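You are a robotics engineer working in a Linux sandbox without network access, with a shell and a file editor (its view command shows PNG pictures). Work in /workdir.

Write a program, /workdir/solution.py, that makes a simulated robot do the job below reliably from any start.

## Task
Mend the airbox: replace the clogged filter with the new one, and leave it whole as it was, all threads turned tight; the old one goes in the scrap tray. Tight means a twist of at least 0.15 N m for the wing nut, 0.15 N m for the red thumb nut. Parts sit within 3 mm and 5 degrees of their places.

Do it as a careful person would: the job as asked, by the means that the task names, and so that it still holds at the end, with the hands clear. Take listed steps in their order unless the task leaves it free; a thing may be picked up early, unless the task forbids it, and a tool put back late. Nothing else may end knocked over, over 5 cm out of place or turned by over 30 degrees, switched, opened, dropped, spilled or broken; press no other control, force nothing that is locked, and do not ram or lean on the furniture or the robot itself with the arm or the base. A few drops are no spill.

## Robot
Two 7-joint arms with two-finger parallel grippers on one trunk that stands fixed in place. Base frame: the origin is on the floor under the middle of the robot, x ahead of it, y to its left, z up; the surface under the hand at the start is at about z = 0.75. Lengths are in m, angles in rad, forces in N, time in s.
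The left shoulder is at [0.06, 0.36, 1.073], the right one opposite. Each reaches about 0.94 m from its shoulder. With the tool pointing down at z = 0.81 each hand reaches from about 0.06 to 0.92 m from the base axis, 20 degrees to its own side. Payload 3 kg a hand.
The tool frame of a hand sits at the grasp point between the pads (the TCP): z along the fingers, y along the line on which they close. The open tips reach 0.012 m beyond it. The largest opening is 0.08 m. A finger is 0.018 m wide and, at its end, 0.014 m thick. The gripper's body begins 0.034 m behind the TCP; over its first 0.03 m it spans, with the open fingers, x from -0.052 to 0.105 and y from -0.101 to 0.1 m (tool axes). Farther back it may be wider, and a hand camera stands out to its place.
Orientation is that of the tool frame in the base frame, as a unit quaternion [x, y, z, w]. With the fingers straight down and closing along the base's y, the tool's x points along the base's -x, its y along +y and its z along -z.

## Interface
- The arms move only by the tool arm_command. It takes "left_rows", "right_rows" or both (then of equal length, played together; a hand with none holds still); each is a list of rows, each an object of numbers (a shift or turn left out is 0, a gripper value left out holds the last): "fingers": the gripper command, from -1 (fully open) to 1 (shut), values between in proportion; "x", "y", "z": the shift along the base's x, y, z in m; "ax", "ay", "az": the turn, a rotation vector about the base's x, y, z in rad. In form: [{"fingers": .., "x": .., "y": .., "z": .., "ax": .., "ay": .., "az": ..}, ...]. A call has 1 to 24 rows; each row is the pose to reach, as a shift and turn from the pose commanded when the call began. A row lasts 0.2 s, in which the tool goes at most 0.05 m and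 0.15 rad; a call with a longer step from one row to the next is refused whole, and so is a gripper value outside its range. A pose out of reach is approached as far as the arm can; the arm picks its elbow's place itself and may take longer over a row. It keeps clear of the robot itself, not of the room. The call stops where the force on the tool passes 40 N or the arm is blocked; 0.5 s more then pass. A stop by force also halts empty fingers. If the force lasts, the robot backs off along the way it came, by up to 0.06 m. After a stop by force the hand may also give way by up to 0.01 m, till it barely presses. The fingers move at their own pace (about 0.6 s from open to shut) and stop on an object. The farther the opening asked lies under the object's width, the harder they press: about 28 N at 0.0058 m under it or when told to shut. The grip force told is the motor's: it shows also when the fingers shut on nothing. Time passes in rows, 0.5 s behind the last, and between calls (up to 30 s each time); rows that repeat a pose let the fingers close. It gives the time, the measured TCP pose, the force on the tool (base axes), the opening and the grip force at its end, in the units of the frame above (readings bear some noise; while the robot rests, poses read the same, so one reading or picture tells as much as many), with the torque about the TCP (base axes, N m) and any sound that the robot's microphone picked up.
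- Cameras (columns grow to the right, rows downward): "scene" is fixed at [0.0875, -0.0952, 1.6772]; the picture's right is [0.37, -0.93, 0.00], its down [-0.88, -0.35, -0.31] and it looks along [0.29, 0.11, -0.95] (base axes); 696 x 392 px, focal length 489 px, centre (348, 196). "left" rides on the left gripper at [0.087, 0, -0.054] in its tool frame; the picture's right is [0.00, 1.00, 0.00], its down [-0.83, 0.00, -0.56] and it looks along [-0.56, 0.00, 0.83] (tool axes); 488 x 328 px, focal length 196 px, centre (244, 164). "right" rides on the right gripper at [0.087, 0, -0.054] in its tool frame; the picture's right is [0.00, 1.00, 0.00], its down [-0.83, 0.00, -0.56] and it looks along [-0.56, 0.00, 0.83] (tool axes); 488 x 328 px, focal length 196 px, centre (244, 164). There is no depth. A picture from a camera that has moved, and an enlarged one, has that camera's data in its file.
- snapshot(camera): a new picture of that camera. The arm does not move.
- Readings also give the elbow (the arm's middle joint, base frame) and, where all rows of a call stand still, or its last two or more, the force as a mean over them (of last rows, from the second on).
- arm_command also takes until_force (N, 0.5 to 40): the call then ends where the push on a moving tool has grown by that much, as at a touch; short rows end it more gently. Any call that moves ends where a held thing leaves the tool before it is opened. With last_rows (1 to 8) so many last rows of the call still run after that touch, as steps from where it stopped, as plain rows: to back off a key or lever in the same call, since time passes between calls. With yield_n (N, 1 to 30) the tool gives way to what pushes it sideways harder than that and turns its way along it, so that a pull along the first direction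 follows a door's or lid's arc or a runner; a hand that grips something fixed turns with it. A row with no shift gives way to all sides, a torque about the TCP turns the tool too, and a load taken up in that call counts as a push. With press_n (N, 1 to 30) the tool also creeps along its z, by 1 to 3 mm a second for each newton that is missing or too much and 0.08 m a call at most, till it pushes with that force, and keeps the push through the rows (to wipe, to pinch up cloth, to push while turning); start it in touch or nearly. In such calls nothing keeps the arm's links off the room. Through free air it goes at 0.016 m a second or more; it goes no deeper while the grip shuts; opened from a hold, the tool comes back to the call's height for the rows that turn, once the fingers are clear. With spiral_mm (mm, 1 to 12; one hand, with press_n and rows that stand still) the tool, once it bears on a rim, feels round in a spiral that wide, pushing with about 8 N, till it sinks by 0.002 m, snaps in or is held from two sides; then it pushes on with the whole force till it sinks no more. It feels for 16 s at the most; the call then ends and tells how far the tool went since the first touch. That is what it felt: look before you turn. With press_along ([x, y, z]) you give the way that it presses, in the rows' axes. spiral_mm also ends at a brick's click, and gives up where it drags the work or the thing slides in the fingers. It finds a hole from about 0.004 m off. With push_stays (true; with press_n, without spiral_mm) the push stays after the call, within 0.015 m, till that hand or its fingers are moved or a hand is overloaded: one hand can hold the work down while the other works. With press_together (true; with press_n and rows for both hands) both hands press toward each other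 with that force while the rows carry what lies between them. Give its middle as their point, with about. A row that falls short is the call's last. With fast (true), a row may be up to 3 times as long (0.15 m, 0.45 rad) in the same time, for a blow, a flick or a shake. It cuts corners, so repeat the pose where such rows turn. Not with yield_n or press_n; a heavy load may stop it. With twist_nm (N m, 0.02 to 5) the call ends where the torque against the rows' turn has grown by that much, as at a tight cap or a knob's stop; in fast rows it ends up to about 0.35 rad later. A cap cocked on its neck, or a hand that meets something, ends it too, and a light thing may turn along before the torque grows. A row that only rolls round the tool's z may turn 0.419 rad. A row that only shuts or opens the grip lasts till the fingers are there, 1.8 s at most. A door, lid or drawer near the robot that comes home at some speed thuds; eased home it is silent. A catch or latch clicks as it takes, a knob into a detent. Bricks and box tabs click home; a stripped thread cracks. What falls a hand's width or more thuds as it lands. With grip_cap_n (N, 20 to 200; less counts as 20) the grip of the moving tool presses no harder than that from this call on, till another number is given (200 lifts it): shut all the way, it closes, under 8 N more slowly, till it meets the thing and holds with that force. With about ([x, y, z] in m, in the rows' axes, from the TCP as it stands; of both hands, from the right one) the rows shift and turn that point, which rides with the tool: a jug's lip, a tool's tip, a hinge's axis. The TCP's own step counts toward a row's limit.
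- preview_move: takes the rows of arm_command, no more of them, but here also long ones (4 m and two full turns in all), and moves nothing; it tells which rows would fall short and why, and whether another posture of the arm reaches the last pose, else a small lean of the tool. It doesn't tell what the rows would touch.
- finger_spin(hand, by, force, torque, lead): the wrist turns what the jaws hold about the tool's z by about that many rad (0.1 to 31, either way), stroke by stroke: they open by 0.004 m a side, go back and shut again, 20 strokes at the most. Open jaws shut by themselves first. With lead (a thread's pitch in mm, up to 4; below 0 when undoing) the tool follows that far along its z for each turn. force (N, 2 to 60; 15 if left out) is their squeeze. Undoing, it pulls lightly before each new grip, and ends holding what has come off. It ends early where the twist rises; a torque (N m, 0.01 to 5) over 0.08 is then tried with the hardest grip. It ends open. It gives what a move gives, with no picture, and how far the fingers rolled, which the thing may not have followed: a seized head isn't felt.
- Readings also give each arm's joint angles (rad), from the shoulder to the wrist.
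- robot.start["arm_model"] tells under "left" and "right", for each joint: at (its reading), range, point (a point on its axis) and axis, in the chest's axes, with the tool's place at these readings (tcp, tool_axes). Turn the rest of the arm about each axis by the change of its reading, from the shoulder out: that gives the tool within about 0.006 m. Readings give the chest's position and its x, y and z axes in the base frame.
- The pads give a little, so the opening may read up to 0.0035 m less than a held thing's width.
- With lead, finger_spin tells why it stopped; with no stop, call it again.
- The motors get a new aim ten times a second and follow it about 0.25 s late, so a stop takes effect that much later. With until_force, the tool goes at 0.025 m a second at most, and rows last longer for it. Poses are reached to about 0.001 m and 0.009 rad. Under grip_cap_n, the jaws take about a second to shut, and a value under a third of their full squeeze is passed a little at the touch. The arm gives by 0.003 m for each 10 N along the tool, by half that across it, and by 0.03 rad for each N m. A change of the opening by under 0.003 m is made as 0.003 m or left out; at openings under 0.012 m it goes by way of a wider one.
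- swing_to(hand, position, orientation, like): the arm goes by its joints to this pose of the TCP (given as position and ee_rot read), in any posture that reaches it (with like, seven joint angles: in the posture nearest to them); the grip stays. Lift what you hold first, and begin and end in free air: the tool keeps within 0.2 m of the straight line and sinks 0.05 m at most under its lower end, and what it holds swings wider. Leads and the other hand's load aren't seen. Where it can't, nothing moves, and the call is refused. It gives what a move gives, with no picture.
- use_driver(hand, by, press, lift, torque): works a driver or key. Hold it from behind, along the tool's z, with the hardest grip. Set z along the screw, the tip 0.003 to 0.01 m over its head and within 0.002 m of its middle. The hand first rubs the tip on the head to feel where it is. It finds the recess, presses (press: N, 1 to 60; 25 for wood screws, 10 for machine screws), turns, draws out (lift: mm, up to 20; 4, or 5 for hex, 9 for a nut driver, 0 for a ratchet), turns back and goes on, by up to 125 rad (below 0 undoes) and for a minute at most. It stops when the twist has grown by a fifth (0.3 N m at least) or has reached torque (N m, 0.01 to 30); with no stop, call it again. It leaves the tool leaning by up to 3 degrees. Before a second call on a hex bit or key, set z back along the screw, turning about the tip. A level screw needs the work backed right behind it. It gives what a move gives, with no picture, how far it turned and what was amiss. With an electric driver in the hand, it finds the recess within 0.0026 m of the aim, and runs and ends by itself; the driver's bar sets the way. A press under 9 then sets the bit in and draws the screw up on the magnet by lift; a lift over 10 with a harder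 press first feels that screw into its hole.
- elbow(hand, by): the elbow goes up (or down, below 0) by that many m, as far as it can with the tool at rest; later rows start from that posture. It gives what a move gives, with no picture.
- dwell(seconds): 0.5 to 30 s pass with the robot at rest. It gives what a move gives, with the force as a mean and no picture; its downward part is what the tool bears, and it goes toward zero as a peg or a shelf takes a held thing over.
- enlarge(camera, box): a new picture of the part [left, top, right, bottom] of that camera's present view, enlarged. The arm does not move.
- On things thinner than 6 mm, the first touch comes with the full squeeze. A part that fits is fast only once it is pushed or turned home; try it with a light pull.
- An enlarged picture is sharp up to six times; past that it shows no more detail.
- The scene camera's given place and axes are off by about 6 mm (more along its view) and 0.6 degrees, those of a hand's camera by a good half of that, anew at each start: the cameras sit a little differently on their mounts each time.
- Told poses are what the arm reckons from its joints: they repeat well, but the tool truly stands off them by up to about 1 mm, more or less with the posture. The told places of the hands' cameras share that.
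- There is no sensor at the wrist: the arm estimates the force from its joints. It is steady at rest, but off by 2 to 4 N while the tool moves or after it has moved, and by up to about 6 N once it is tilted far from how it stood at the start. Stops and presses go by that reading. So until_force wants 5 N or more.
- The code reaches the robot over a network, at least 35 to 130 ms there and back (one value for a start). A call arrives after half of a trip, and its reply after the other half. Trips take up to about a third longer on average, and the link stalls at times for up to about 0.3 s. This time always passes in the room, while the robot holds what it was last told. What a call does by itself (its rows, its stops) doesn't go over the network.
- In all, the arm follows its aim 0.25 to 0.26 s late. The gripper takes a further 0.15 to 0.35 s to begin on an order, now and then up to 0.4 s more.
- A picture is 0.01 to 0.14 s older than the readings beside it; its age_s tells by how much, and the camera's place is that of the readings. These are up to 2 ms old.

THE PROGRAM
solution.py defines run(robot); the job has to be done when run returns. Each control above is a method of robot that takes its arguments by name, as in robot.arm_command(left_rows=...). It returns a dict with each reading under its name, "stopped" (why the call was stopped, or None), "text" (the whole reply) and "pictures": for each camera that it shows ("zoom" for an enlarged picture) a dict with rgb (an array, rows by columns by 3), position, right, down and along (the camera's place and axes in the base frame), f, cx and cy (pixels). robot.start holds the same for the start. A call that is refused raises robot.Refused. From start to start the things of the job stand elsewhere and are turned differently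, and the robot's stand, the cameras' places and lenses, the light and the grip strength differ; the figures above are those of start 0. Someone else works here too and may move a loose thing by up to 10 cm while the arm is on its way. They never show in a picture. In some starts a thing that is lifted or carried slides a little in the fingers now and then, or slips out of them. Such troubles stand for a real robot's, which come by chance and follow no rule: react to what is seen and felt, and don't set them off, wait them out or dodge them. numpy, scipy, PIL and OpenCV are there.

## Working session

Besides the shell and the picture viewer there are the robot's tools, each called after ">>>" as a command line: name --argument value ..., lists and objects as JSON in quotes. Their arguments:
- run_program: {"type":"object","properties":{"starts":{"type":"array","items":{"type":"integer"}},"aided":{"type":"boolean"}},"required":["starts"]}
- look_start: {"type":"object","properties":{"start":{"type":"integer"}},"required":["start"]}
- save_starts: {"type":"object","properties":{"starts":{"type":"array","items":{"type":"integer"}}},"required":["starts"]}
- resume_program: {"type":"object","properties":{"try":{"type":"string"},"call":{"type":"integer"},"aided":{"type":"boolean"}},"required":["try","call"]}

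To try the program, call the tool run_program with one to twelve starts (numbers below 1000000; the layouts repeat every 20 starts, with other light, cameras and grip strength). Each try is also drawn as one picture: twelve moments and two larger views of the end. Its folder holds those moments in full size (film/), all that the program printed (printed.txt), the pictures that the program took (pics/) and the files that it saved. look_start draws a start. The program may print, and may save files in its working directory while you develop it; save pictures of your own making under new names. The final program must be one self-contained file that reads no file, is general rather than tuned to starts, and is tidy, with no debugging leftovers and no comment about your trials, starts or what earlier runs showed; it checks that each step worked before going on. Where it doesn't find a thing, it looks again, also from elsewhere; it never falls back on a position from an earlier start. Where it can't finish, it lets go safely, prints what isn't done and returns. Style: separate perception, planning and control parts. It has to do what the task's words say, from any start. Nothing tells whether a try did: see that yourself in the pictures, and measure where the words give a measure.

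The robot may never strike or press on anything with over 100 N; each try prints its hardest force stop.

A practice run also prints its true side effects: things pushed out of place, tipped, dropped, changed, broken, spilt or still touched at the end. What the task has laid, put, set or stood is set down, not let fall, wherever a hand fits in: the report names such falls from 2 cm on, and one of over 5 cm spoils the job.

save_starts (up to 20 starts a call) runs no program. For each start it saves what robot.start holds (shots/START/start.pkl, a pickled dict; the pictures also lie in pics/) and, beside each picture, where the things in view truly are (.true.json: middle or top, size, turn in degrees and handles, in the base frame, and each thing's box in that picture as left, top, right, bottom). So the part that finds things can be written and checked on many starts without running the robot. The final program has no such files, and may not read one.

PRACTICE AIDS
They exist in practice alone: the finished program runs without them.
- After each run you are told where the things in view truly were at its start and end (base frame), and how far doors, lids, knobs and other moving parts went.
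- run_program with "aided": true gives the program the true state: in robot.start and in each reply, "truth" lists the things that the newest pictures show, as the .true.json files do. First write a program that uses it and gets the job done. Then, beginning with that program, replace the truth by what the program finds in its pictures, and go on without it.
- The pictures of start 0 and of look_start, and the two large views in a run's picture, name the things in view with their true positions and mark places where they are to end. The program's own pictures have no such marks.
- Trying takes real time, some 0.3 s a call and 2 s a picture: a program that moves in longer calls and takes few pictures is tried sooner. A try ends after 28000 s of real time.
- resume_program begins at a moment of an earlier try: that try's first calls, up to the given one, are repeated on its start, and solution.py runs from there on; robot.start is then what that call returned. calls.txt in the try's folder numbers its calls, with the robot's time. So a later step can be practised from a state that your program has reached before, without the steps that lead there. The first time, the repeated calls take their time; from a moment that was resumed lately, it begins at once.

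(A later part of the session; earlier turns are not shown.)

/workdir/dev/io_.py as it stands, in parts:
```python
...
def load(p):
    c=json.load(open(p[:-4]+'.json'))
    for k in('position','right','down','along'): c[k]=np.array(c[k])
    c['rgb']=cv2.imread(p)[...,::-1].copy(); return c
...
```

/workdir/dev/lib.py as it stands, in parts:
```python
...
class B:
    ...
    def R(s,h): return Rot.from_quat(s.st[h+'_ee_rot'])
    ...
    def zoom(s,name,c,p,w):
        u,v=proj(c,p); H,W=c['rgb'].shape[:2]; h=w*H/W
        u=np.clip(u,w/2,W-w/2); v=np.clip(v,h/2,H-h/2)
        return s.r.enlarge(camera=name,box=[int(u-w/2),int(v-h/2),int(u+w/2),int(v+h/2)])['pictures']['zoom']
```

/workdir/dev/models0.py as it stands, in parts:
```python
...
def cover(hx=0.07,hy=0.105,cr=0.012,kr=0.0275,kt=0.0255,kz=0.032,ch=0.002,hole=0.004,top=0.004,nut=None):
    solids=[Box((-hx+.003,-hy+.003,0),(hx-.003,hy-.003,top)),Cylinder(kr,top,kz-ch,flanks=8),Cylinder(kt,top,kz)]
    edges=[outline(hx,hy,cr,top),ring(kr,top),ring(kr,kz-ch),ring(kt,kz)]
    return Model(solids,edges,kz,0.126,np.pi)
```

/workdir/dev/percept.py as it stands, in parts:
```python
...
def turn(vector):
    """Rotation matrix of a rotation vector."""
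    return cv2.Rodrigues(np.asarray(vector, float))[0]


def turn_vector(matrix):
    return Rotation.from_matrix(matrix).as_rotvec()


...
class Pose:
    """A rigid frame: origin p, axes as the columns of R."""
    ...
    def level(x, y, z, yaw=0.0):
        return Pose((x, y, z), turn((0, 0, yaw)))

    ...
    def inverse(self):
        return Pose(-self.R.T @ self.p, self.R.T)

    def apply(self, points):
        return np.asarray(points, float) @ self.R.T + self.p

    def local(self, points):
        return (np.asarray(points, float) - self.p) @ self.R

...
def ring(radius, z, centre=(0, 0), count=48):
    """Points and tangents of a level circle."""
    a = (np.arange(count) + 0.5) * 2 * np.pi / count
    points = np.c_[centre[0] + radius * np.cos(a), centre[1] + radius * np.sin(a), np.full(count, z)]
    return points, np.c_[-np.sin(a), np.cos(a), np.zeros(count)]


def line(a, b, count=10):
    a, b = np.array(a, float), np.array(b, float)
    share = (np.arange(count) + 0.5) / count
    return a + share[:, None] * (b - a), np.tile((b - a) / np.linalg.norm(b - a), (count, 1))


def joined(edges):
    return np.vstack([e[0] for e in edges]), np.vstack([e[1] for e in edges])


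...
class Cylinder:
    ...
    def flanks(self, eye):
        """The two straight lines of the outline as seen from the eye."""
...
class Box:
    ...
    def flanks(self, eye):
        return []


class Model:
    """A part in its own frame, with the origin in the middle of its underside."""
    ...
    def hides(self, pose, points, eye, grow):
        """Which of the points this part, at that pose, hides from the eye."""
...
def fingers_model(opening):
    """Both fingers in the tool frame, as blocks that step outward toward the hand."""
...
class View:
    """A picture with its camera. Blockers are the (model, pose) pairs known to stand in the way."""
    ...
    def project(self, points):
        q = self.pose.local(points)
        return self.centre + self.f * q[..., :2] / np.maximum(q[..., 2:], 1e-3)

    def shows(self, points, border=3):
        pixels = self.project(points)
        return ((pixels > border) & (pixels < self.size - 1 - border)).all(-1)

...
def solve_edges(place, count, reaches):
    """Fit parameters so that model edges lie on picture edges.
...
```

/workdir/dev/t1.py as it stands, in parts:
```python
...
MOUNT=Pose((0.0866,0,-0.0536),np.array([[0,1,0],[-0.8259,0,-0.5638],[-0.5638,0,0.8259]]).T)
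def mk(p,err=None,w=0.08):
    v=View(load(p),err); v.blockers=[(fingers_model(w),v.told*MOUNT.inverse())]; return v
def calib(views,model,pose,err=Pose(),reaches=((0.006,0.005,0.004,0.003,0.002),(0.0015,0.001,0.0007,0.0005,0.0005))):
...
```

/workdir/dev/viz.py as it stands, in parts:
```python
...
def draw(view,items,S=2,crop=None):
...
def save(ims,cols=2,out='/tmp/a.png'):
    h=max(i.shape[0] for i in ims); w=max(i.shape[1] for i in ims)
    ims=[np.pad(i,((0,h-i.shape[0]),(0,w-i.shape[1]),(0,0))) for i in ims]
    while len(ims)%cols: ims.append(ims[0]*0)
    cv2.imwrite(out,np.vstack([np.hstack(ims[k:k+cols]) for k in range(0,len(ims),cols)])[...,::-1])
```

```bash
cd /workdir; cat dev/lib.py dev/e.py dev/models0.py dev/t1.py dev/viz.py dev/io_.py; nproc; free -g
```

```text
import numpy as np
from scipy.spatial.transform import Rotation as Rot
np.set_printoptions(precision=4,suppress=True,linewidth=160)
D=Rot.from_quat([0,1,0,0])
def down(yaw=0.0,pitch=0.0): return Rot.from_rotvec([0,0,yaw])*Rot.from_rotvec([0,pitch,0])*D
def proj(c,p):
    d=np.array(p)-c['position']; z=d@c['along']
    return np.array([c['cx']+c['f']*(d@c['right'])/z,c['cy']+c['f']*(d@c['down'])/z])
class B:
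    def __init__(s,robot): s.r=robot; s.st=robot.start; s.n=0
    def upd(s,st,tag,hand):
        s.st=st
        extra={k:v for k,v in st.items() if not k.startswith(('left','right','chest','stops so','stopped')) and k not in('text','truth','pictures','t','stopped')}
        stop=(st['stopped'] or '')[:110]
        print(f"{tag} t={st['t']} p={st[hand+'_position']} yaw={s.yaw(hand):.3f} F={st[hand+'_contact_force']} M={st[hand+'_moment']} w={st[hand+'_grip_width']} g={st[hand+'_grip_force']} {stop} {extra or ''}")
        return st
    def p(s,h): return np.array(s.st[h+'_position'])
    def R(s,h): return Rot.from_quat(s.st[h+'_ee_rot'])
    def yaw(s,h):
        m=s.R(h).as_matrix(); y=np.arctan2(-m[0,1],m[1,1]); q=s.st[h+'_joint angles']
        g=(q[0]+q[2]-q[6])*(1 if h=='right' else -1)
        return y+2*np.pi*round((g-y)/(2*np.pi))
    def to(s,h,p=None,yaw=None,w=None,step=0.04,**kw):
        d=np.zeros(3) if p is None else np.array(p)-s.p(h)
        y0=s.yaw(h); dy=0 if yaw is None else yaw-y0
        R0=s.R(h)
        if abs(dy)>0.5:
            n=int(np.ceil(abs(dy)/0.4))
            s.upd(s.r.arm_command(**{h+'_rows':[dict(az=dy*k/n) for k in range(1,n+1)]}),'roll',h)
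        return s.go(h,p,down(y0+dy),w,step,**kw)
    def go(s,h,p=None,R=None,w=None,step=0.04,**kw):
        d=np.zeros(3) if p is None else np.array(p)-s.p(h)
        rv=(R*s.R(h).inv()).as_rotvec() if R is not None else np.zeros(3)
        n=int(min(24,max(1,np.ceil(np.linalg.norm(d)/step),np.ceil(np.linalg.norm(rv)/0.13))))
        rows=[dict(x=d[0]*k/n,y=d[1]*k/n,z=d[2]*k/n,ax=rv[0]*k/n,ay=rv[1]*k/n,az=rv[2]*k/n) for k in range(1,n+1)]
        if w is not None:
            for r in rows: r['fingers']=1-2*w/0.08
        return s.upd(s.r.arm_command(**{h+'_rows':rows},**kw),'go',h)
    def rel(s,h,d,**kw): return s.go(h,s.p(h)+np.array(d),**kw)
    def grip(s,h,w,**kw): return s.upd(s.r.arm_command(**{h+'_rows':[dict(fingers=1-2*w/0.08)]},**kw),'grip',h)
    def spin(s,h,by,**kw): return s.upd(s.r.finger_spin(hand=h,by=by,**kw),'spin',h)
    def snap(s,name):
        r=s.r.snapshot(camera=name); s.truth=r.get('truth'); return r['pictures'][name]
    def show(s,*names):
        for t in s.truth or []:
            if any(n in t['name'] for n in names) and 'centre' in t: print('    T',t['name'],t['centre'],t['yaw'],t['tilt'],t['foot_top_z'])
    def rows(s,h,rows,tag='rows',**kw): return s.upd(s.r.arm_command(**{h+'_rows':rows},**kw),tag,h)
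    def find(s,name,near=None):
        c=[t for t in s.truth if name in t['name'] and 'centre' in t]
        if near is not None: c.sort(key=lambda t:np.linalg.norm(np.array(t['centre'][:2])-near[:2]))
        return np.array(c[0]['centre'])
    def zoom(s,name,c,p,w):
        u,v=proj(c,p); H,W=c['rgb'].shape[:2]; h=w*H/W
        u=np.clip(u,w/2,W-w/2); v=np.clip(v,h/2,H-h/2)
        return s.r.enlarge(camera=name,box=[int(u-w/2),int(v-h/2),int(u+w/2),int(v+h/2)])['pictures']['zoom']
def run(robot):
    b=B(robot); h='left'
    b.truth=robot.start['truth']; n=b.find('cover')
    b.to('right',[0.30,-0.12-0.0,1.1]); b.to('right',[0.30,-0.12,0.93]); b.to('right',[0.30,-0.66,0.90]); b.to('right',[0.12,-0.75,0.90])
    b.to(h,[0.40,0.2,1.12],0)
    for p in ([0.42,0.02,1.12],[0.25,0.02,1.12],[0.40,0.02,1.0],[0.45,0.02,1.25]):
        b.go(h,p,down(-1.45,-0.85)); b.go(h,p,down(-1.45,-0.85)); b.snap(h)
from percept import *
def cover(hx=0.07,hy=0.105,cr=0.012,kr=0.0275,kt=0.0255,kz=0.032,ch=0.002,hole=0.004,top=0.004,nut=None):
    solids=[Box((-hx+.003,-hy+.003,0),(hx-.003,hy-.003,top)),Cylinder(kr,top,kz-ch,flanks=8),Cylinder(kt,top,kz)]
    edges=[outline(hx,hy,cr,top),ring(kr,top),ring(kr,kz-ch),ring(kt,kz)]
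    return Model(solids,edges,kz,0.126,np.pi)
import sys,glob; sys.path.insert(0,'dev')
from io_ import *; from models0 import *; from viz import *
MOUNT=Pose((0.0866,0,-0.0536),np.array([[0,1,0],[-0.8259,0,-0.5638],[-0.5638,0,0.8259]]).T)
def mk(p,err=None,w=0.08):
    v=View(load(p),err); v.blockers=[(fingers_model(w),v.told*MOUNT.inverse())]; return v
def calib(views,model,pose,err=Pose(),reaches=((0.006,0.005,0.004,0.003,0.002),(0.0015,0.001,0.0007,0.0005,0.0005))):
    for rs in reaches:
        for v in views: v.pose=v.told*err
        seen=[(v,*model.seen_edges(pose,v)) for v in views]
        def place(x):
            e=err.moved(x[:3],x[3:6]); at=pose.moved((x[6],x[7],0),(0,0,x[8]))
            for v in views: v.pose=v.told*e
            return [(v,at.apply(p),t@at.R.T) for v,p,t in seen]
        x=solve_edges(place,9,rs); place(x)
        err=err.moved(x[:3],x[3:6]); pose=pose.moved((x[6],x[7],0),(0,0,x[8]))
    return err,pose
if __name__=='__main__':
  for st,tr in((13,(0.501,-0.159,-1)),(12,(0.488,-0.074,-35)),(10,(0.36,-0.009,-8))):
    fs=sorted(glob.glob(f'runs/009_start{st}/pics/*right.png'))[-6:]; zs=sorted(glob.glob(f'runs/009_start{st}/pics/*zoom.png'))
    V=[mk(f) for f in fs]; m=cover()
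    err,pose=calib(V[:5],m,Pose.level(tr[0],tr[1],0.82,np.radians(tr[2])))
    print(st,err.p*1000,np.degrees(turn_vector(err.R)),pose.p,np.degrees(pose.yaw))
    for f in fs+zs:
        v=mk(f,err); p,s=refine(m,pose,[v],ALL_WAYS[[0,1,2,5]]); print('   ',f[-13:],(p.p-pose.p)*1000,round(s,2))
    if st==12: save([draw(mk(f,err),[(m,pose)],1) for f in fs[1:5]]+[draw(mk(f,err),[(m,pose)],1) for f in zs[:2]],3)
import cv2,numpy as np
def draw(view,items,S=2,crop=None):
    im=cv2.resize(view.rgb,None,fx=S,fy=S,interpolation=cv2.INTER_CUBIC)
    for model,pose in items:
        pts,_=model.seen_edges(pose,view)
        for u,v in view.project(pose.apply(pts)):
            cv2.circle(im,(int(((u+.5)*S-.5)*16),int(((v+.5)*S-.5)*16)),14,(0,255,0),-1,cv2.LINE_AA,4)
    if crop is not None:
        im=im[crop[1]*S:crop[3]*S,crop[0]*S:crop[2]*S]
    return im
def save(ims,cols=2,out='/tmp/a.png'):
    h=max(i.shape[0] for i in ims); w=max(i.shape[1] for i in ims)
    ims=[np.pad(i,((0,h-i.shape[0]),(0,w-i.shape[1]),(0,0))) for i in ims]
    while len(ims)%cols: ims.append(ims[0]*0)
    cv2.imwrite(out,np.vstack([np.hstack(ims[k:k+cols]) for k in range(0,len(ims),cols)])[...,::-1])
import json,numpy as np,cv2,glob
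np.set_printoptions(precision=4,suppress=True,linewidth=160)
def load(p):
    c=json.load(open(p[:-4]+'.json'))
    for k in('position','right','down','along'): c[k]=np.array(c[k])
    c['rgb']=cv2.imread(p)[...,::-1].copy(); return c
def ray(c,u,v): return c['along']+(u-c['cx'])/c['f']*c['right']+(v-c['cy'])/c['f']*c['down']
def hit(c,u,v,val,ax=2):
    d=ray(c,u,v); return c['position']+d*(val-c['position'][ax])/d[ax]
def tri(obs):
    A=np.zeros((3,3)); b=np.zeros(3)
    for c,u,v in obs:
        d=ray(c,u,v); d/=np.linalg.norm(d); M=np.eye(3)-np.outer(d,d); A+=M; b+=M@c['position']
    return np.linalg.solve(A,b)
2
               total        used        free      shared  buff/cache   available
Mem:               3           0           3           0           0           3
Swap:              0           0           0
```

View /workdir/start0/pics/000_scene.png

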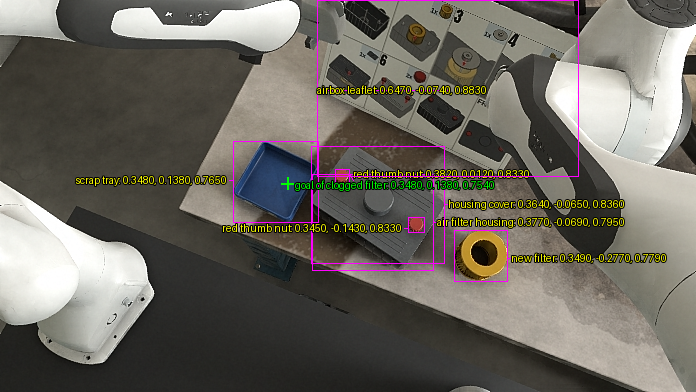

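```bash
cd /workdir; ls runs/009_start13/pics/*.png runs/005_start13/pics/*.png runs/004_start13/pics/*.png runs/006_start13/pics/*.png runs/007_start13/pics/*.png runs/008_start13/pics/*.png| tr '\n' ' '; echo; python3 -c "
import json
for t in json.load(open('shots/0/pics/000_scene.true.json')) if isinstance(json.load(open('shots/0/pics/000_scene.true.json')),list) else json.load(open('shots/0/pics/000_scene.true.json')).items(): print(t)
"; cat dev/mont.py
```

```text
runs/004_start13/pics/000_left.png runs/004_start13/pics/000_right.png runs/004_start13/pics/000_scene.png runs/004_start13/pics/007_right.png runs/004_start13/pics/008_zoom.png runs/004_start13/pics/011_scene.png runs/004_start13/pics/014_scene.png runs/004_start13/pics/017_scene.png runs/004_start13/pics/019_scene.png runs/004_start13/pics/021_right.png runs/004_start13/pics/022_zoom.png runs/004_start13/pics/023_zoom.png runs/004_start13/pics/034_right.png runs/004_start13/pics/035_zoom.png runs/004_start13/pics/037_scene.png runs/004_start13/pics/039_right.png runs/004_start13/pics/040_zoom.png runs/004_start13/pics/041_zoom.png runs/004_start13/pics/048_right.png runs/005_start13/pics/024_right.png runs/005_start13/pics/025_zoom.png runs/005_start13/pics/026_zoom.png runs/005_start13/pics/034_right.png runs/005_start13/pics/052_right.png runs/005_start13/pics/056_right.png runs/005_start13/pics/059_right.png runs/005_start13/pics/060_scene.png runs/005_start13/pics/065_right.png runs/005_start13/pics/068_right.png runs/005_start13/pics/070_right.png runs/005_start13/pics/071_zoom.png runs/005_start13/pics/072_scene.png runs/005_start13/pics/073_zoom.png runs/005_start13/pics/074_zoom.png runs/006_start13/pics/085_right.png runs/006_start13/pics/086_zoom.png runs/006_start13/pics/087_zoom.png runs/006_start13/pics/091_right.png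 runs/006_start13/pics/092_zoom.png runs/006_start13/pics/095_scene.png runs/006_start13/pics/102_scene.png runs/006_start13/pics/109_scene.png runs/006_start13/pics/116_scene.png runs/006_start13/pics/121_scene.png runs/006_start13/pics/122_right.png runs/006_start13/pics/123_zoom.png runs/007_start13/pics/129_right.png runs/007_start13/pics/130_zoom.png runs/007_start13/pics/131_zoom.png runs/007_start13/pics/137_right.png runs/007_start13/pics/138_zoom.png runs/007_start13/pics/144_right.png runs/007_start13/pics/145_zoom.png runs/007_start13/pics/146_zoom.png runs/007_start13/pics/153_right.png runs/007_start13/pics/154_zoom.png runs/007_start13/pics/156_right.png runs/007_start13/pics/157_zoom.png runs/007_start13/pics/160_right.png runs/007_start13/pics/164_right.png runs/007_start13/pics/166_right.png runs/007_start13/pics/168_right.png runs/007_start13/pics/169_zoom.png runs/007_start13/pics/171_right.png runs/007_start13/pics/176_right.png runs/007_start13/pics/179_right.png runs/007_start13/pics/180_zoom.png runs/007_start13/pics/181_scene.png runs/007_start13/pics/182_zoom.png runs/008_start13/pics/086_scene.png runs/008_start13/pics/088_scene.png runs/008_start13/pics/091_scene.png runs/008_start13/pics/093_scene.png runs/008_start13/pics/098_scene.png runs/008_start13/pics/103_scene.png runs/008_start13/pics/108_scene.png runs/008_start13/pics/113_scene.png runs/009_start13/pics/000_left.png runs/009_start13/pics/000_right.png runs/009_start13/pics/000_scene.png runs/009_start13/pics/006_right.png runs/009_start13/pics/009_right.png runs/009_start13/pics/011_right.png runs/009_start13/pics/013_right.png runs/009_start13/pics/016_right.png runs/009_start13/pics/018_right.png runs/009_start13/pics/019_scene.png runs/009_start13/pics/021_right.png runs/009_start13/pics/023_right.png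 runs/009_start13/pics/024_zoom.png runs/009_start13/pics/028_right.png runs/009_start13/pics/031_right.png runs/009_start13/pics/035_right.png runs/009_start13/pics/036_zoom.png runs/009_start13/pics/040_right.png runs/009_start13/pics/041_zoom.png 
('time_s', 0.0)
('things', [{'name': 'air filter housing', 'centre': [0.377, -0.069, 0.795], 'size': [0.21, 0.168, 0.09], 'yaw': -103.0, 'tilt': 0, 'foot_top_z': [0.75, 0.84], 'box': [312, 174, 433, 270]}, {'name': 'new filter', 'centre': [0.349, -0.277, 0.779], 'size': [0.084, 0.082, 0.058], 'yaw': -87.0, 'tilt': 0, 'foot_top_z': [0.75, 0.808], 'box': [454, 230, 507, 281]}, {'name': 'housing cover', 'centre': [0.364, -0.065, 0.836], 'size': [0.21, 0.14, 0.032], 'yaw': -103.0, 'tilt': 0, 'foot_top_z': [0.82, 0.852], 'box': [311, 146, 444, 263]}, {'name': 'red thumb nut', 'centre': [0.382, 0.012, 0.833], 'size': [0.024, 0.024, 0.018], 'yaw': -103.0, 'tilt': 0, 'foot_top_z': [0.824, 0.842], 'box': [335, 169, 349, 184]}, {'name': 'red thumb nut', 'centre': [0.345, -0.143, 0.833], 'size': [0.024, 0.024, 0.018], 'yaw': -103.0, 'tilt': 0, 'foot_top_z': [0.824, 0.842], 'box': [408, 217, 424, 232]}, {'name': 'scrap tray', 'top': [0.348, 0.138, 0.754], 'size': [0.119, 0.119], 'yaw': -95.0}, {'name': 'scrap tray', 'centre': [0.348, 0.138, 0.765], 'size': [0.125, 0.125, 0.03], 'yaw': -95.0, 'tilt': 0, 'foot_top_z': [0.75, 0.78], 'box': [233, 141, 318, 222]}, {'name': 'airbox leaflet', 'centre': [0.647, -0.074, 0.883], 'size': [0.42, 0.193, 0.265], 'yaw': -96.0, 'tilt': 0, 'foot_top_z': [0.75, 1.015], 'box': [317, 0, 578, 176]}])
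import sys
from PIL import Image, ImageDraw
def mont(paths,out,cols=2,scale=1.0):
    ims=[Image.open(p).convert('RGB') for p in paths]
    ims=[im.resize((int(im.width*scale),int(im.height*scale)),Image.LANCZOS) for im in ims]
    w=max(i.width for i in ims); h=max(i.height for i in ims)
    rows=(len(ims)+cols-1)//cols
    W=Image.new('RGB',(w*cols,h*rows))
    d=ImageDraw.Draw(W)
    for j,(im,p) in enumerate(zip(ims,paths)):
        W.paste(im,((j%cols)*w,(j//cols)*h)); d.text(((j%cols)*w+3,(j//cols)*h+2),p.split('/')[-1][:-4],fill=(0,255,0))
    W.save(out)
if __name__=='__main__':
    mont(sys.argv[4:],sys.argv[1],int(sys.argv[2]),float(sys.argv[3]))
```

```bash
cd /workdir; R=runs; python3 dev/mont.py /tmp/a.png 3 1 $R/004_start13/pics/007_right.png $R/004_start13/pics/008_zoom.png $R/004_start13/pics/021_right.png $R/004_start13/pics/022_zoom.png $R/005_start13/pics/052_right.png $R/005_start13/pics/056_right.png $R/005_start13/pics/059_right.png $R/005_start13/pics/070_right.png $R/005_start13/pics/071_zoom.png; python3 dev/mont.py /tmp/b.png 3 1 $R/007_start13/pics/{129_right,130_zoom,131_zoom,137_right,144_right,145_zoom,153_right,154_zoom,156_right,160_right,168_right,179_right}.png
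```

```text
(no output)
```

View /tmp/a.png

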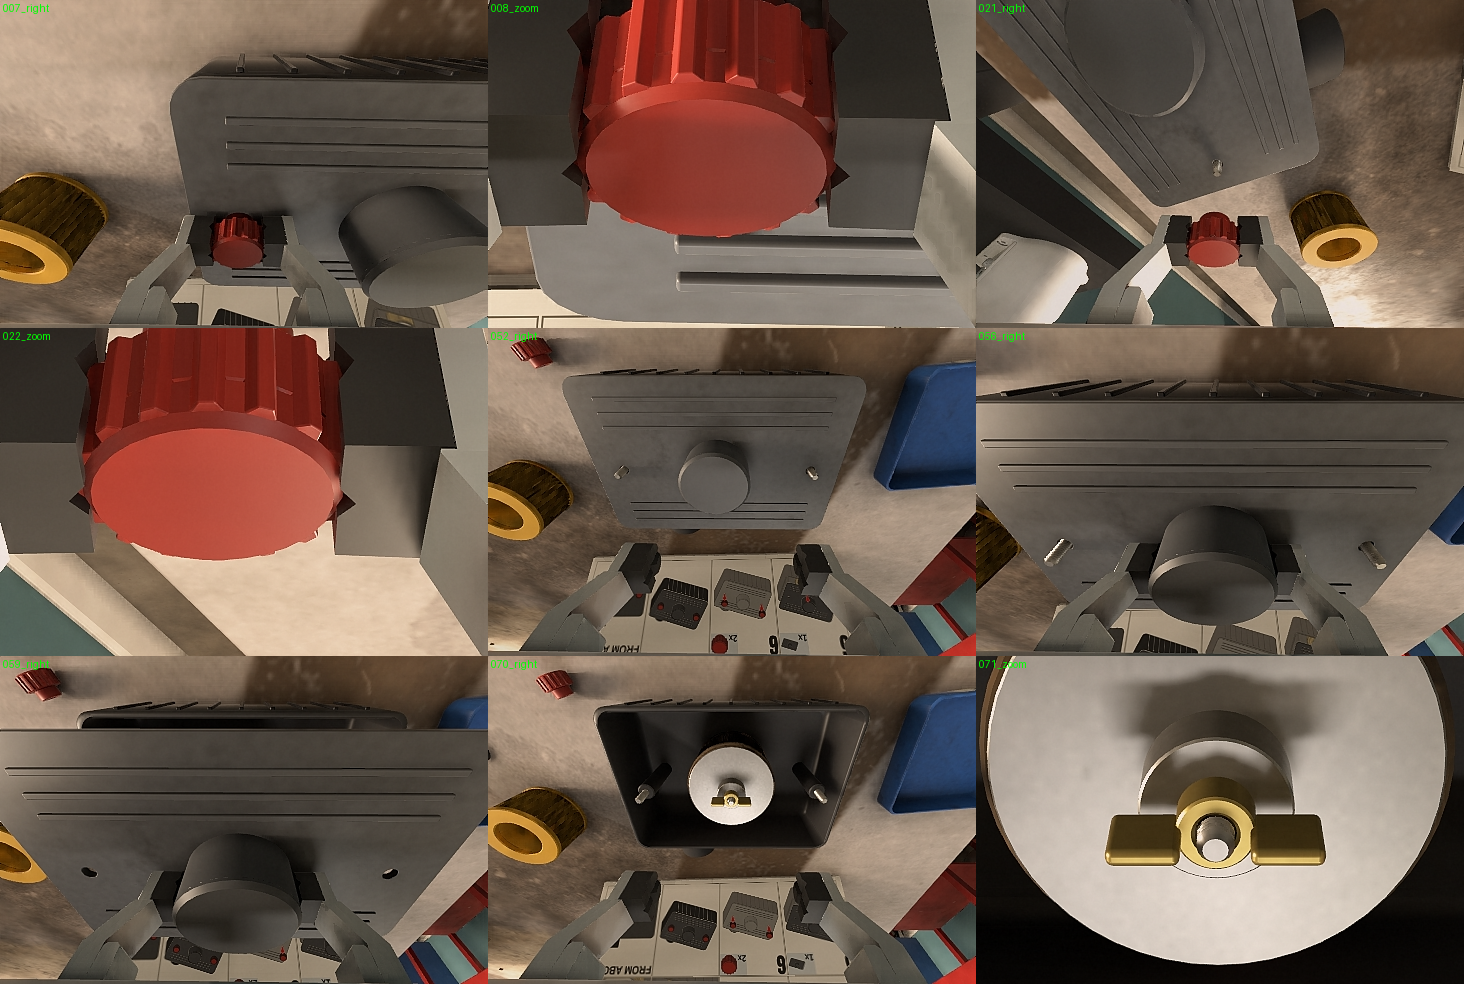

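View /tmp/b.png

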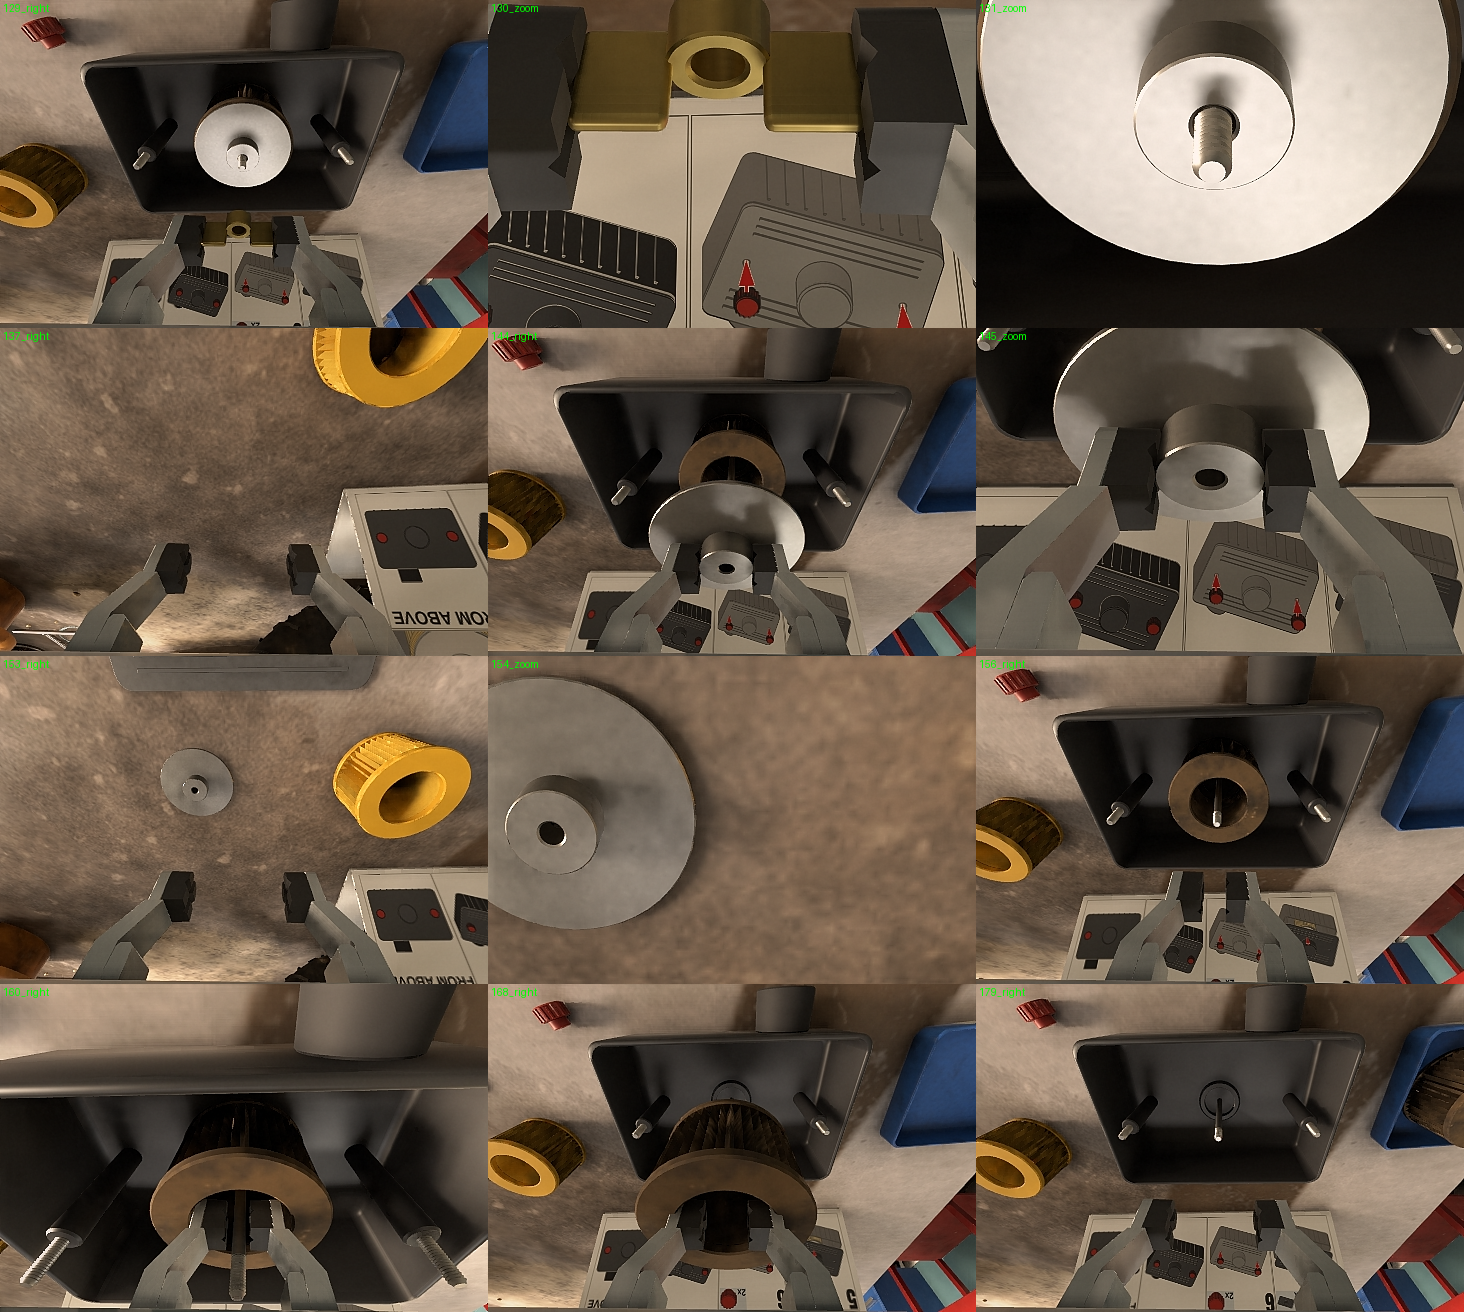

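```bash
cd /workdir; cat dev/ortho.py | head -30; cat > dev/t2.py <<'E'
from t1 import *
fs=sorted(glob.glob('runs/009_start13/pics/*right.png'))[1:]+sorted(glob.glob('runs/009_start13/pics/*zoom.png'))
for f in fs:
    v=mk(f); t=v.told*MOUNT.inverse(); print(f[-13:],t.p,round(t.yaw,2),round(np.pi-t.tilt,2),round(v.f))
V=[mk(f) for f in sorted(glob.glob('runs/009_start13/pics/*right.png'))[-6:]]
err,pose=calib(V[:5],cover(),Pose.level(.501,-.159,0.82,np.radians(-1)))
print(err.p,turn_vector(err.R),pose.p,pose.yaw)
def ortho(v,pose,z,hx,hy,res):
    xs=np.arange(-hx,hx,res); ys=np.arange(-hy,hy,res)
    g=np.stack(np.meshgrid(xs,ys,indexing='ij'),-1); P=np.dstack([g,np.full(g.shape[:2],z)])
    uv=v.project(pose.apply(P)).astype(np.float32)
    im=cv2.remap(v.rgb,uv[...,0],uv[...,1],cv2.INTER_CUBIC)
    for k,x in enumerate(xs):
        if abs(x/0.01-round(x/0.01))<1e-3: im[k,:12]=(0,255,0)
    for k,x in enumerate(ys):
        if abs(x/0.01-round(x/0.01))<1e-3: im[:12,k]=(0,255,0)
    return im
save([ortho(mk(f,err),pose,0.004,.08,.12,.00025) for f in (sorted(glob.glob('runs/009_start13/pics/*zoom.png'))[0],)]+[ortho(mk(sorted(glob.glob('runs/009_start13/pics/*right.png'))[-3],err),pose,0.004,.08,.12,.00025)],1)
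E
cd /workdir && python3 -c "
import sys; sys.path.insert(0,'dev'); exec(open('dev/t2.py').read())"
```

```text
import pickle,numpy as np,cv2,json,sys
def ortho(c,z=0.75,x0=0.15,x1=0.85,y0=-0.9,y1=0.55,res=0.0032):
    xs=np.arange(x1,x0,-res); ys=np.arange(y1,y0,-res)
    X,Y=np.meshgrid(xs,ys,indexing='ij')
    d=np.stack([X,Y,np.full_like(X,z)],-1)-c['position']
    w=d@c['along']
    u=c['cx']+c['f']*(d@c['right'])/w-0.5; v=c['cy']+c['f']*(d@c['down'])/w-0.5
    u[w<0.01]=-10
    im=cv2.remap(c['rgb'],u.astype('f4'),v.astype('f4'),cv2.INTER_LINEAR)
    for x in np.arange(0.2,0.85,0.1):
        for y in np.arange(-0.8,0.55,0.1):
            cv2.circle(im,(int((y1-y)/res),int((x1-x)/res)),2 if abs(y)<.01 or abs(x-.5)<.01 else 1,(0,255,0),-1)
    return im
if __name__=='__main__':
    ims=[]
    for i in [int(a) for a in sys.argv[1:]]:
        s=pickle.load(open(f'shots/{i}/start.pkl','rb'))
        im=ortho(s['pictures']['scene']); cv2.putText(im,str(i),(3,15),0,0.6,(255,255,0),2); ims.append(im)
    while len(ims)%3: ims.append(ims[0]*0)
    cv2.imwrite('/tmp/a.png',np.vstack([np.hstack(ims[k:k+3]) for k in range(0,len(ims),3)])[...,::-1])
006_right.png [ 0.3595 -0.0807  1.0792] -0.0 0.31 196
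009_right.png [ 0.3784 -0.2493  1.079 ] -0.0 0.3 196
011_right.png [ 0.379  -0.5     1.0795] -0.0 0.3 196
013_right.png [ 0.3789 -0.5579  1.0786] -0.0 0.3 196
016_right.png [ 0.3805 -0.5     1.0489] -0.3 0.7 196
018_right.png [ 0.3812 -0.4993  1.0492] -0.3 0.7 196
021_right.png [ 0.5    -0.1591  0.9985] 0.0 0.0 196
023_right.png [ 0.5002 -0.1593  0.9193] 0.0 0.01 196
028_right.png [ 0.5008 -0.1585  0.9189] -1.4 0.01 196
031_right.png [ 0.501  -0.16    0.9191] 1.49 0.01 196
035_right.png [ 0.5013 -0.1596  0.9188] 2.99 0.0 196
040_right.png [ 0.4999 -0.2392  0.8887] -0.0 0.01 196
/024_zoom.png [ 0.5003 -0.1594  0.9191] 0.0 0.01 594
/036_zoom.png [ 0.5013 -0.1596  0.9188] 2.99 0.0 594
/041_zoom.png [ 0.4999 -0.2392  0.8887] -0.0 0.01 792
[0.0037 0.0045 0.0007] [-0.0033 -0.0107 -0.0016] [ 0.5012 -0.1587  0.82  ] -0.016765612142999466
```

View /tmp/a.png

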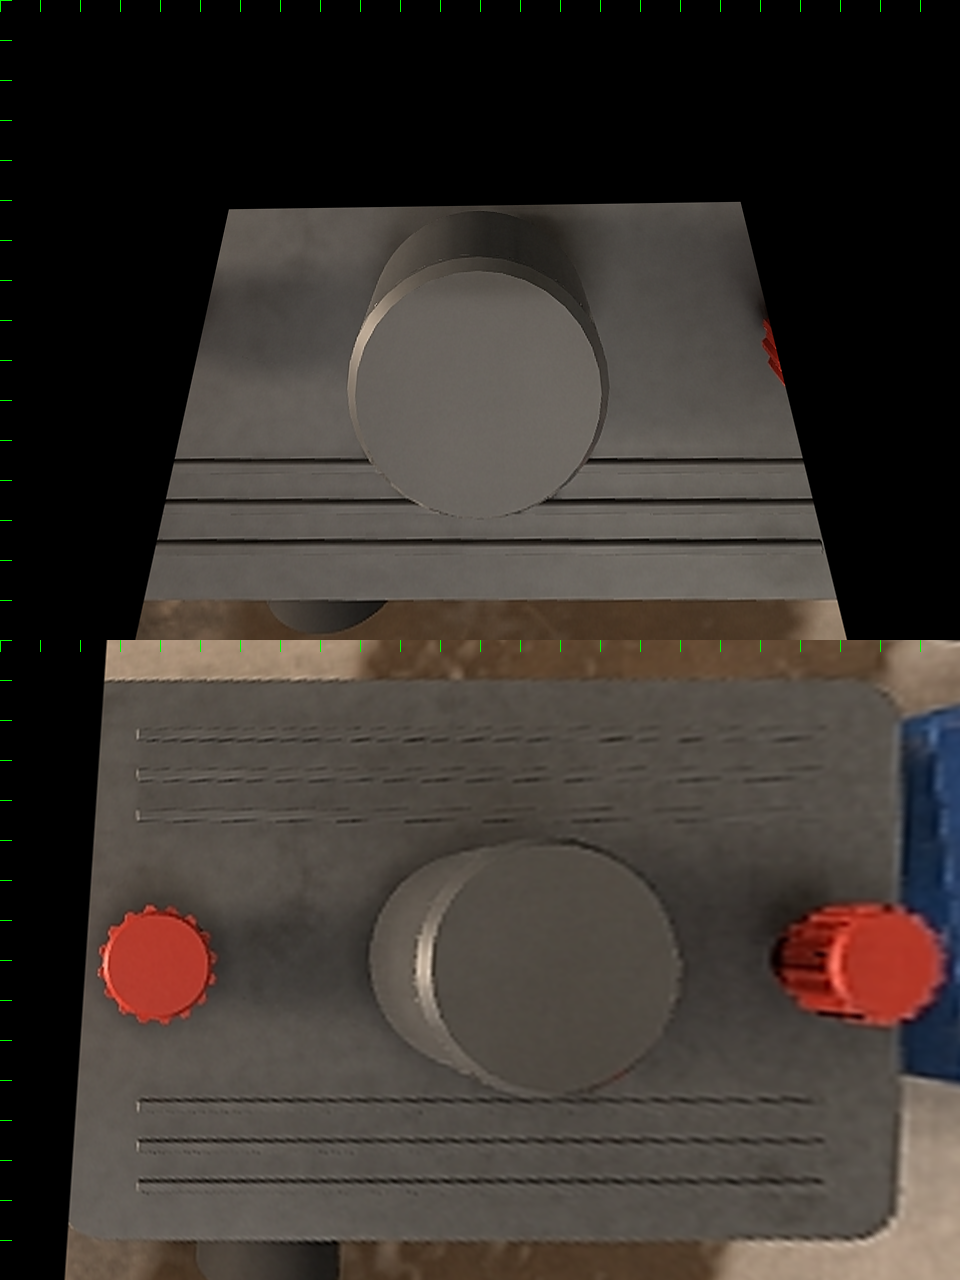

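```bash
cd /workdir; cat > dev/bundle.py <<'E'
import sys,glob; sys.path.insert(0,'/workdir/dev')
from io_ import *; from percept import *; from viz import *
MOUNT=Pose((0.0866,0,-0.0536),np.array([[0,1,0],[-0.8259,0,-0.5638],[-0.5638,0,0.8259]]).T)
def mk(p,err=None,w=0.08):
    v=View(load(p),err); v.tool=v.told*MOUNT.inverse(); v.blockers=[(fingers_model(w),v.tool)]; return v
def bundle(views,scene,P,free,rounds=((0.002,0.0015,0.001),(0.0007,0.0005,0.0004,0.0003),(0.0003,0.0002,0.0002))):
    """scene(P,i,view)->[(model,pose)]; P has ex,ey,ez,rx,ry,rz,fs"""
    f0=[v.f for v in views]
    def setcam(P):
        e=Pose((P['ex'],P['ey'],P['ez']),turn((P['rx'],P['ry'],P['rz'])))
        for v,f in zip(views,f0): v.pose=v.told*e; v.f=f*(1+P.get('fs',0))
    def alle(m,p,v): return joined([m.edges]+[f for s in m.solids for f in s.flanks(p.local(v.pose.p))])
    for rs in rounds:
        setcam(P); masks=[]
        for i,v in enumerate(views):
            items=scene(P,i,v); mm=[]
            for m,p in items:
                pts,_=alle(m,p,v); w=p.apply(pts); k=v.shows(w)&~m.hides(p,w,v.pose.p,-0.0003)
                for o,q in items+v.blockers:
                    if o is not m: k&=~o.hides(q,w,v.pose.p,0.0004 if (o,q) in v.blockers else -0.0002)
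                mm.append(k)
            masks.append(mm)
        def place(x):
            Q=dict(P); 
            for n,d in zip(free,x): Q[n]+=d
            setcam(Q); out=[]
            for i,v in enumerate(views):
                for (m,p),k in zip(scene(Q,i,v),masks[i]):
                    pts,t=alle(m,p,v)
                    if len(k)==len(pts) and k.sum()>3: out.append((v,p.apply(pts[k]),t[k]@p.R.T))
            return out
        x=solve_edges(place,len(free),rs)
        for n,d in zip(free,x): P[n]+=d
    setcam(P); return P
def show(P,free): print(' '.join(f'{n}={P[n]*1000:.2f}' for n in free))
def drawall(v,items,S=1):
    keep=v.blockers; v.blockers=keep+items; im=draw(v,items,S); v.blockers=keep; return im
CAM=['ex','ey','ez','rx','ry','rz']
E
cat > dev/t3.py <<'E'
from bundle import *
def outl(hx,hy,c,z):
    x,y=hx-c,hy-c
    e=[line((s*hx,-y,z),(s*hx,y,z),30) for s in(-1,1)]+[line((-x,s*hy,z),(x,s*hy,z),20) for s in(-1,1)]
    p,t=ring(c,z,count=16); p[:,:2]+=np.sign(p[:,:2])*(x,y); return joined(e+[(p,t)])
def cover(P):
    solids=[Box((-.067,-.102,0),(.067,.102,.004)),Cylinder(P['kr'],.004,P['kc'],flanks=8),Cylinder(P['kt'],.004,.032)]
    return Model(solids,[outl(P['hx'],P['hy'],P['cr'],P['top']),ring(P['kr'],.004),ring(P['kr'],P['kc']),ring(P['kt'],.032)],.032,.126)
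def nut(P):
    return Model([Cylinder(.0118,.006,.016,flanks=0),Cylinder(P['nt'],.006,.018),Cylinder(.007,0,.006)],[ring(P['nt'],.018)],.018,.012)
def scene(P,i,v):
    p=Pose.level(P['x'],P['y'],.82,P['a'])
    return [(cover(P),p)]+[(nut(P),p*Pose((0,s*P['sy'],.004))) for s in(-1,1)]
for st,tr in((13,(0.501,-0.159,-1)),(12,(0.488,-0.074,-35)),(10,(0.36,-0.009,-8))):
    fs=sorted(glob.glob(f'runs/009_start{st}/pics/*right.png')); zs=sorted(glob.glob(f'runs/009_start{st}/pics/*zoom.png'))
    V=[mk(f) for f in fs[1:3]+fs[-6:]+zs]
    P=dict(ex=0,ey=0,ez=0,rx=0,ry=0,rz=0,fs=0,x=tr[0],y=tr[1],a=np.radians(tr[2]),hx=.07,hy=.105,cr=.015,top=.004,kr=.0275,kc=.030,kt=.0255,nt=.0105,sy=.08)
    P=bundle(V[:-4],scene,P,CAM+['x','y','a'],((0.006,0.005,0.004,0.003,0.002),(0.0015,0.001)))
    free=CAM+['x','y','a','hx','hy','cr','kr','kc','kt','nt']
    P=bundle(V,scene,P,free); show(P,free); print(np.degrees(P['a']))
    P=bundle(V,scene,P,free+['fs','sy']); show(P,free+['fs','sy']); print(np.degrees(P['a']))
    if st==12: save([drawall(V[i],scene(P,i,V[i])) for i in (0,3,7,8,9,10)],3)
E
cd /workdir && time python3 dev/t3.py
```

```text
ex=3.63 ey=5.34 ez=1.98 rx=0.39 ry=-9.88 rz=-2.85 x=501.24 y=-158.81 a=-15.22 hx=69.83 hy=104.48 cr=12.50 kr=26.93 kc=30.10 kt=24.86 nt=10.90
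-0.8719582897263829
ex=3.70 ey=5.27 ez=1.93 rx=-0.05 ry=-10.18 rz=-2.96 x=501.25 y=-158.83 a=-15.19 hx=69.74 hy=104.37 cr=12.61 kr=26.87 kc=30.05 kt=24.83 nt=10.90 fs=2.06 sy=79.85
-0.8701547628767095
ex=-0.63 ey=-2.29 ez=5.02 rx=6.56 ry=-0.15 rz=1.00 x=488.22 y=-74.26 a=-603.32 hx=70.01 hy=104.61 cr=12.38 kr=26.97 kc=30.13 kt=24.90 nt=11.00
-34.56747075068897
ex=-0.70 ey=-2.38 ez=4.84 rx=5.99 ry=0.29 rz=0.61 x=488.23 y=-74.27 a=-602.58 hx=69.89 hy=104.45 cr=12.93 kr=26.93 kc=30.09 kt=24.86 nt=11.02 fs=3.03 sy=79.83
-34.525073691592844
ex=-1.08 ey=0.80 ez=5.02 rx=4.34 ry=-5.05 rz=1.08 x=360.01 y=-8.43 a=-132.11 hx=70.52 hy=105.47 cr=13.80 kr=26.93 kc=30.68 kt=24.98 nt=12.92
-7.56957817123418
ex=-1.40 ey=0.78 ez=5.27 rx=4.96 ry=-3.06 rz=1.18 x=360.01 y=-8.42 a=-131.37 hx=70.24 hy=104.95 cr=13.44 kr=26.81 kc=30.44 kt=24.85 nt=12.79 fs=4.10 sy=79.41
-7.526940658064385
real	0m10.560s
user	0m10.688s
sys	0m0.064s
```

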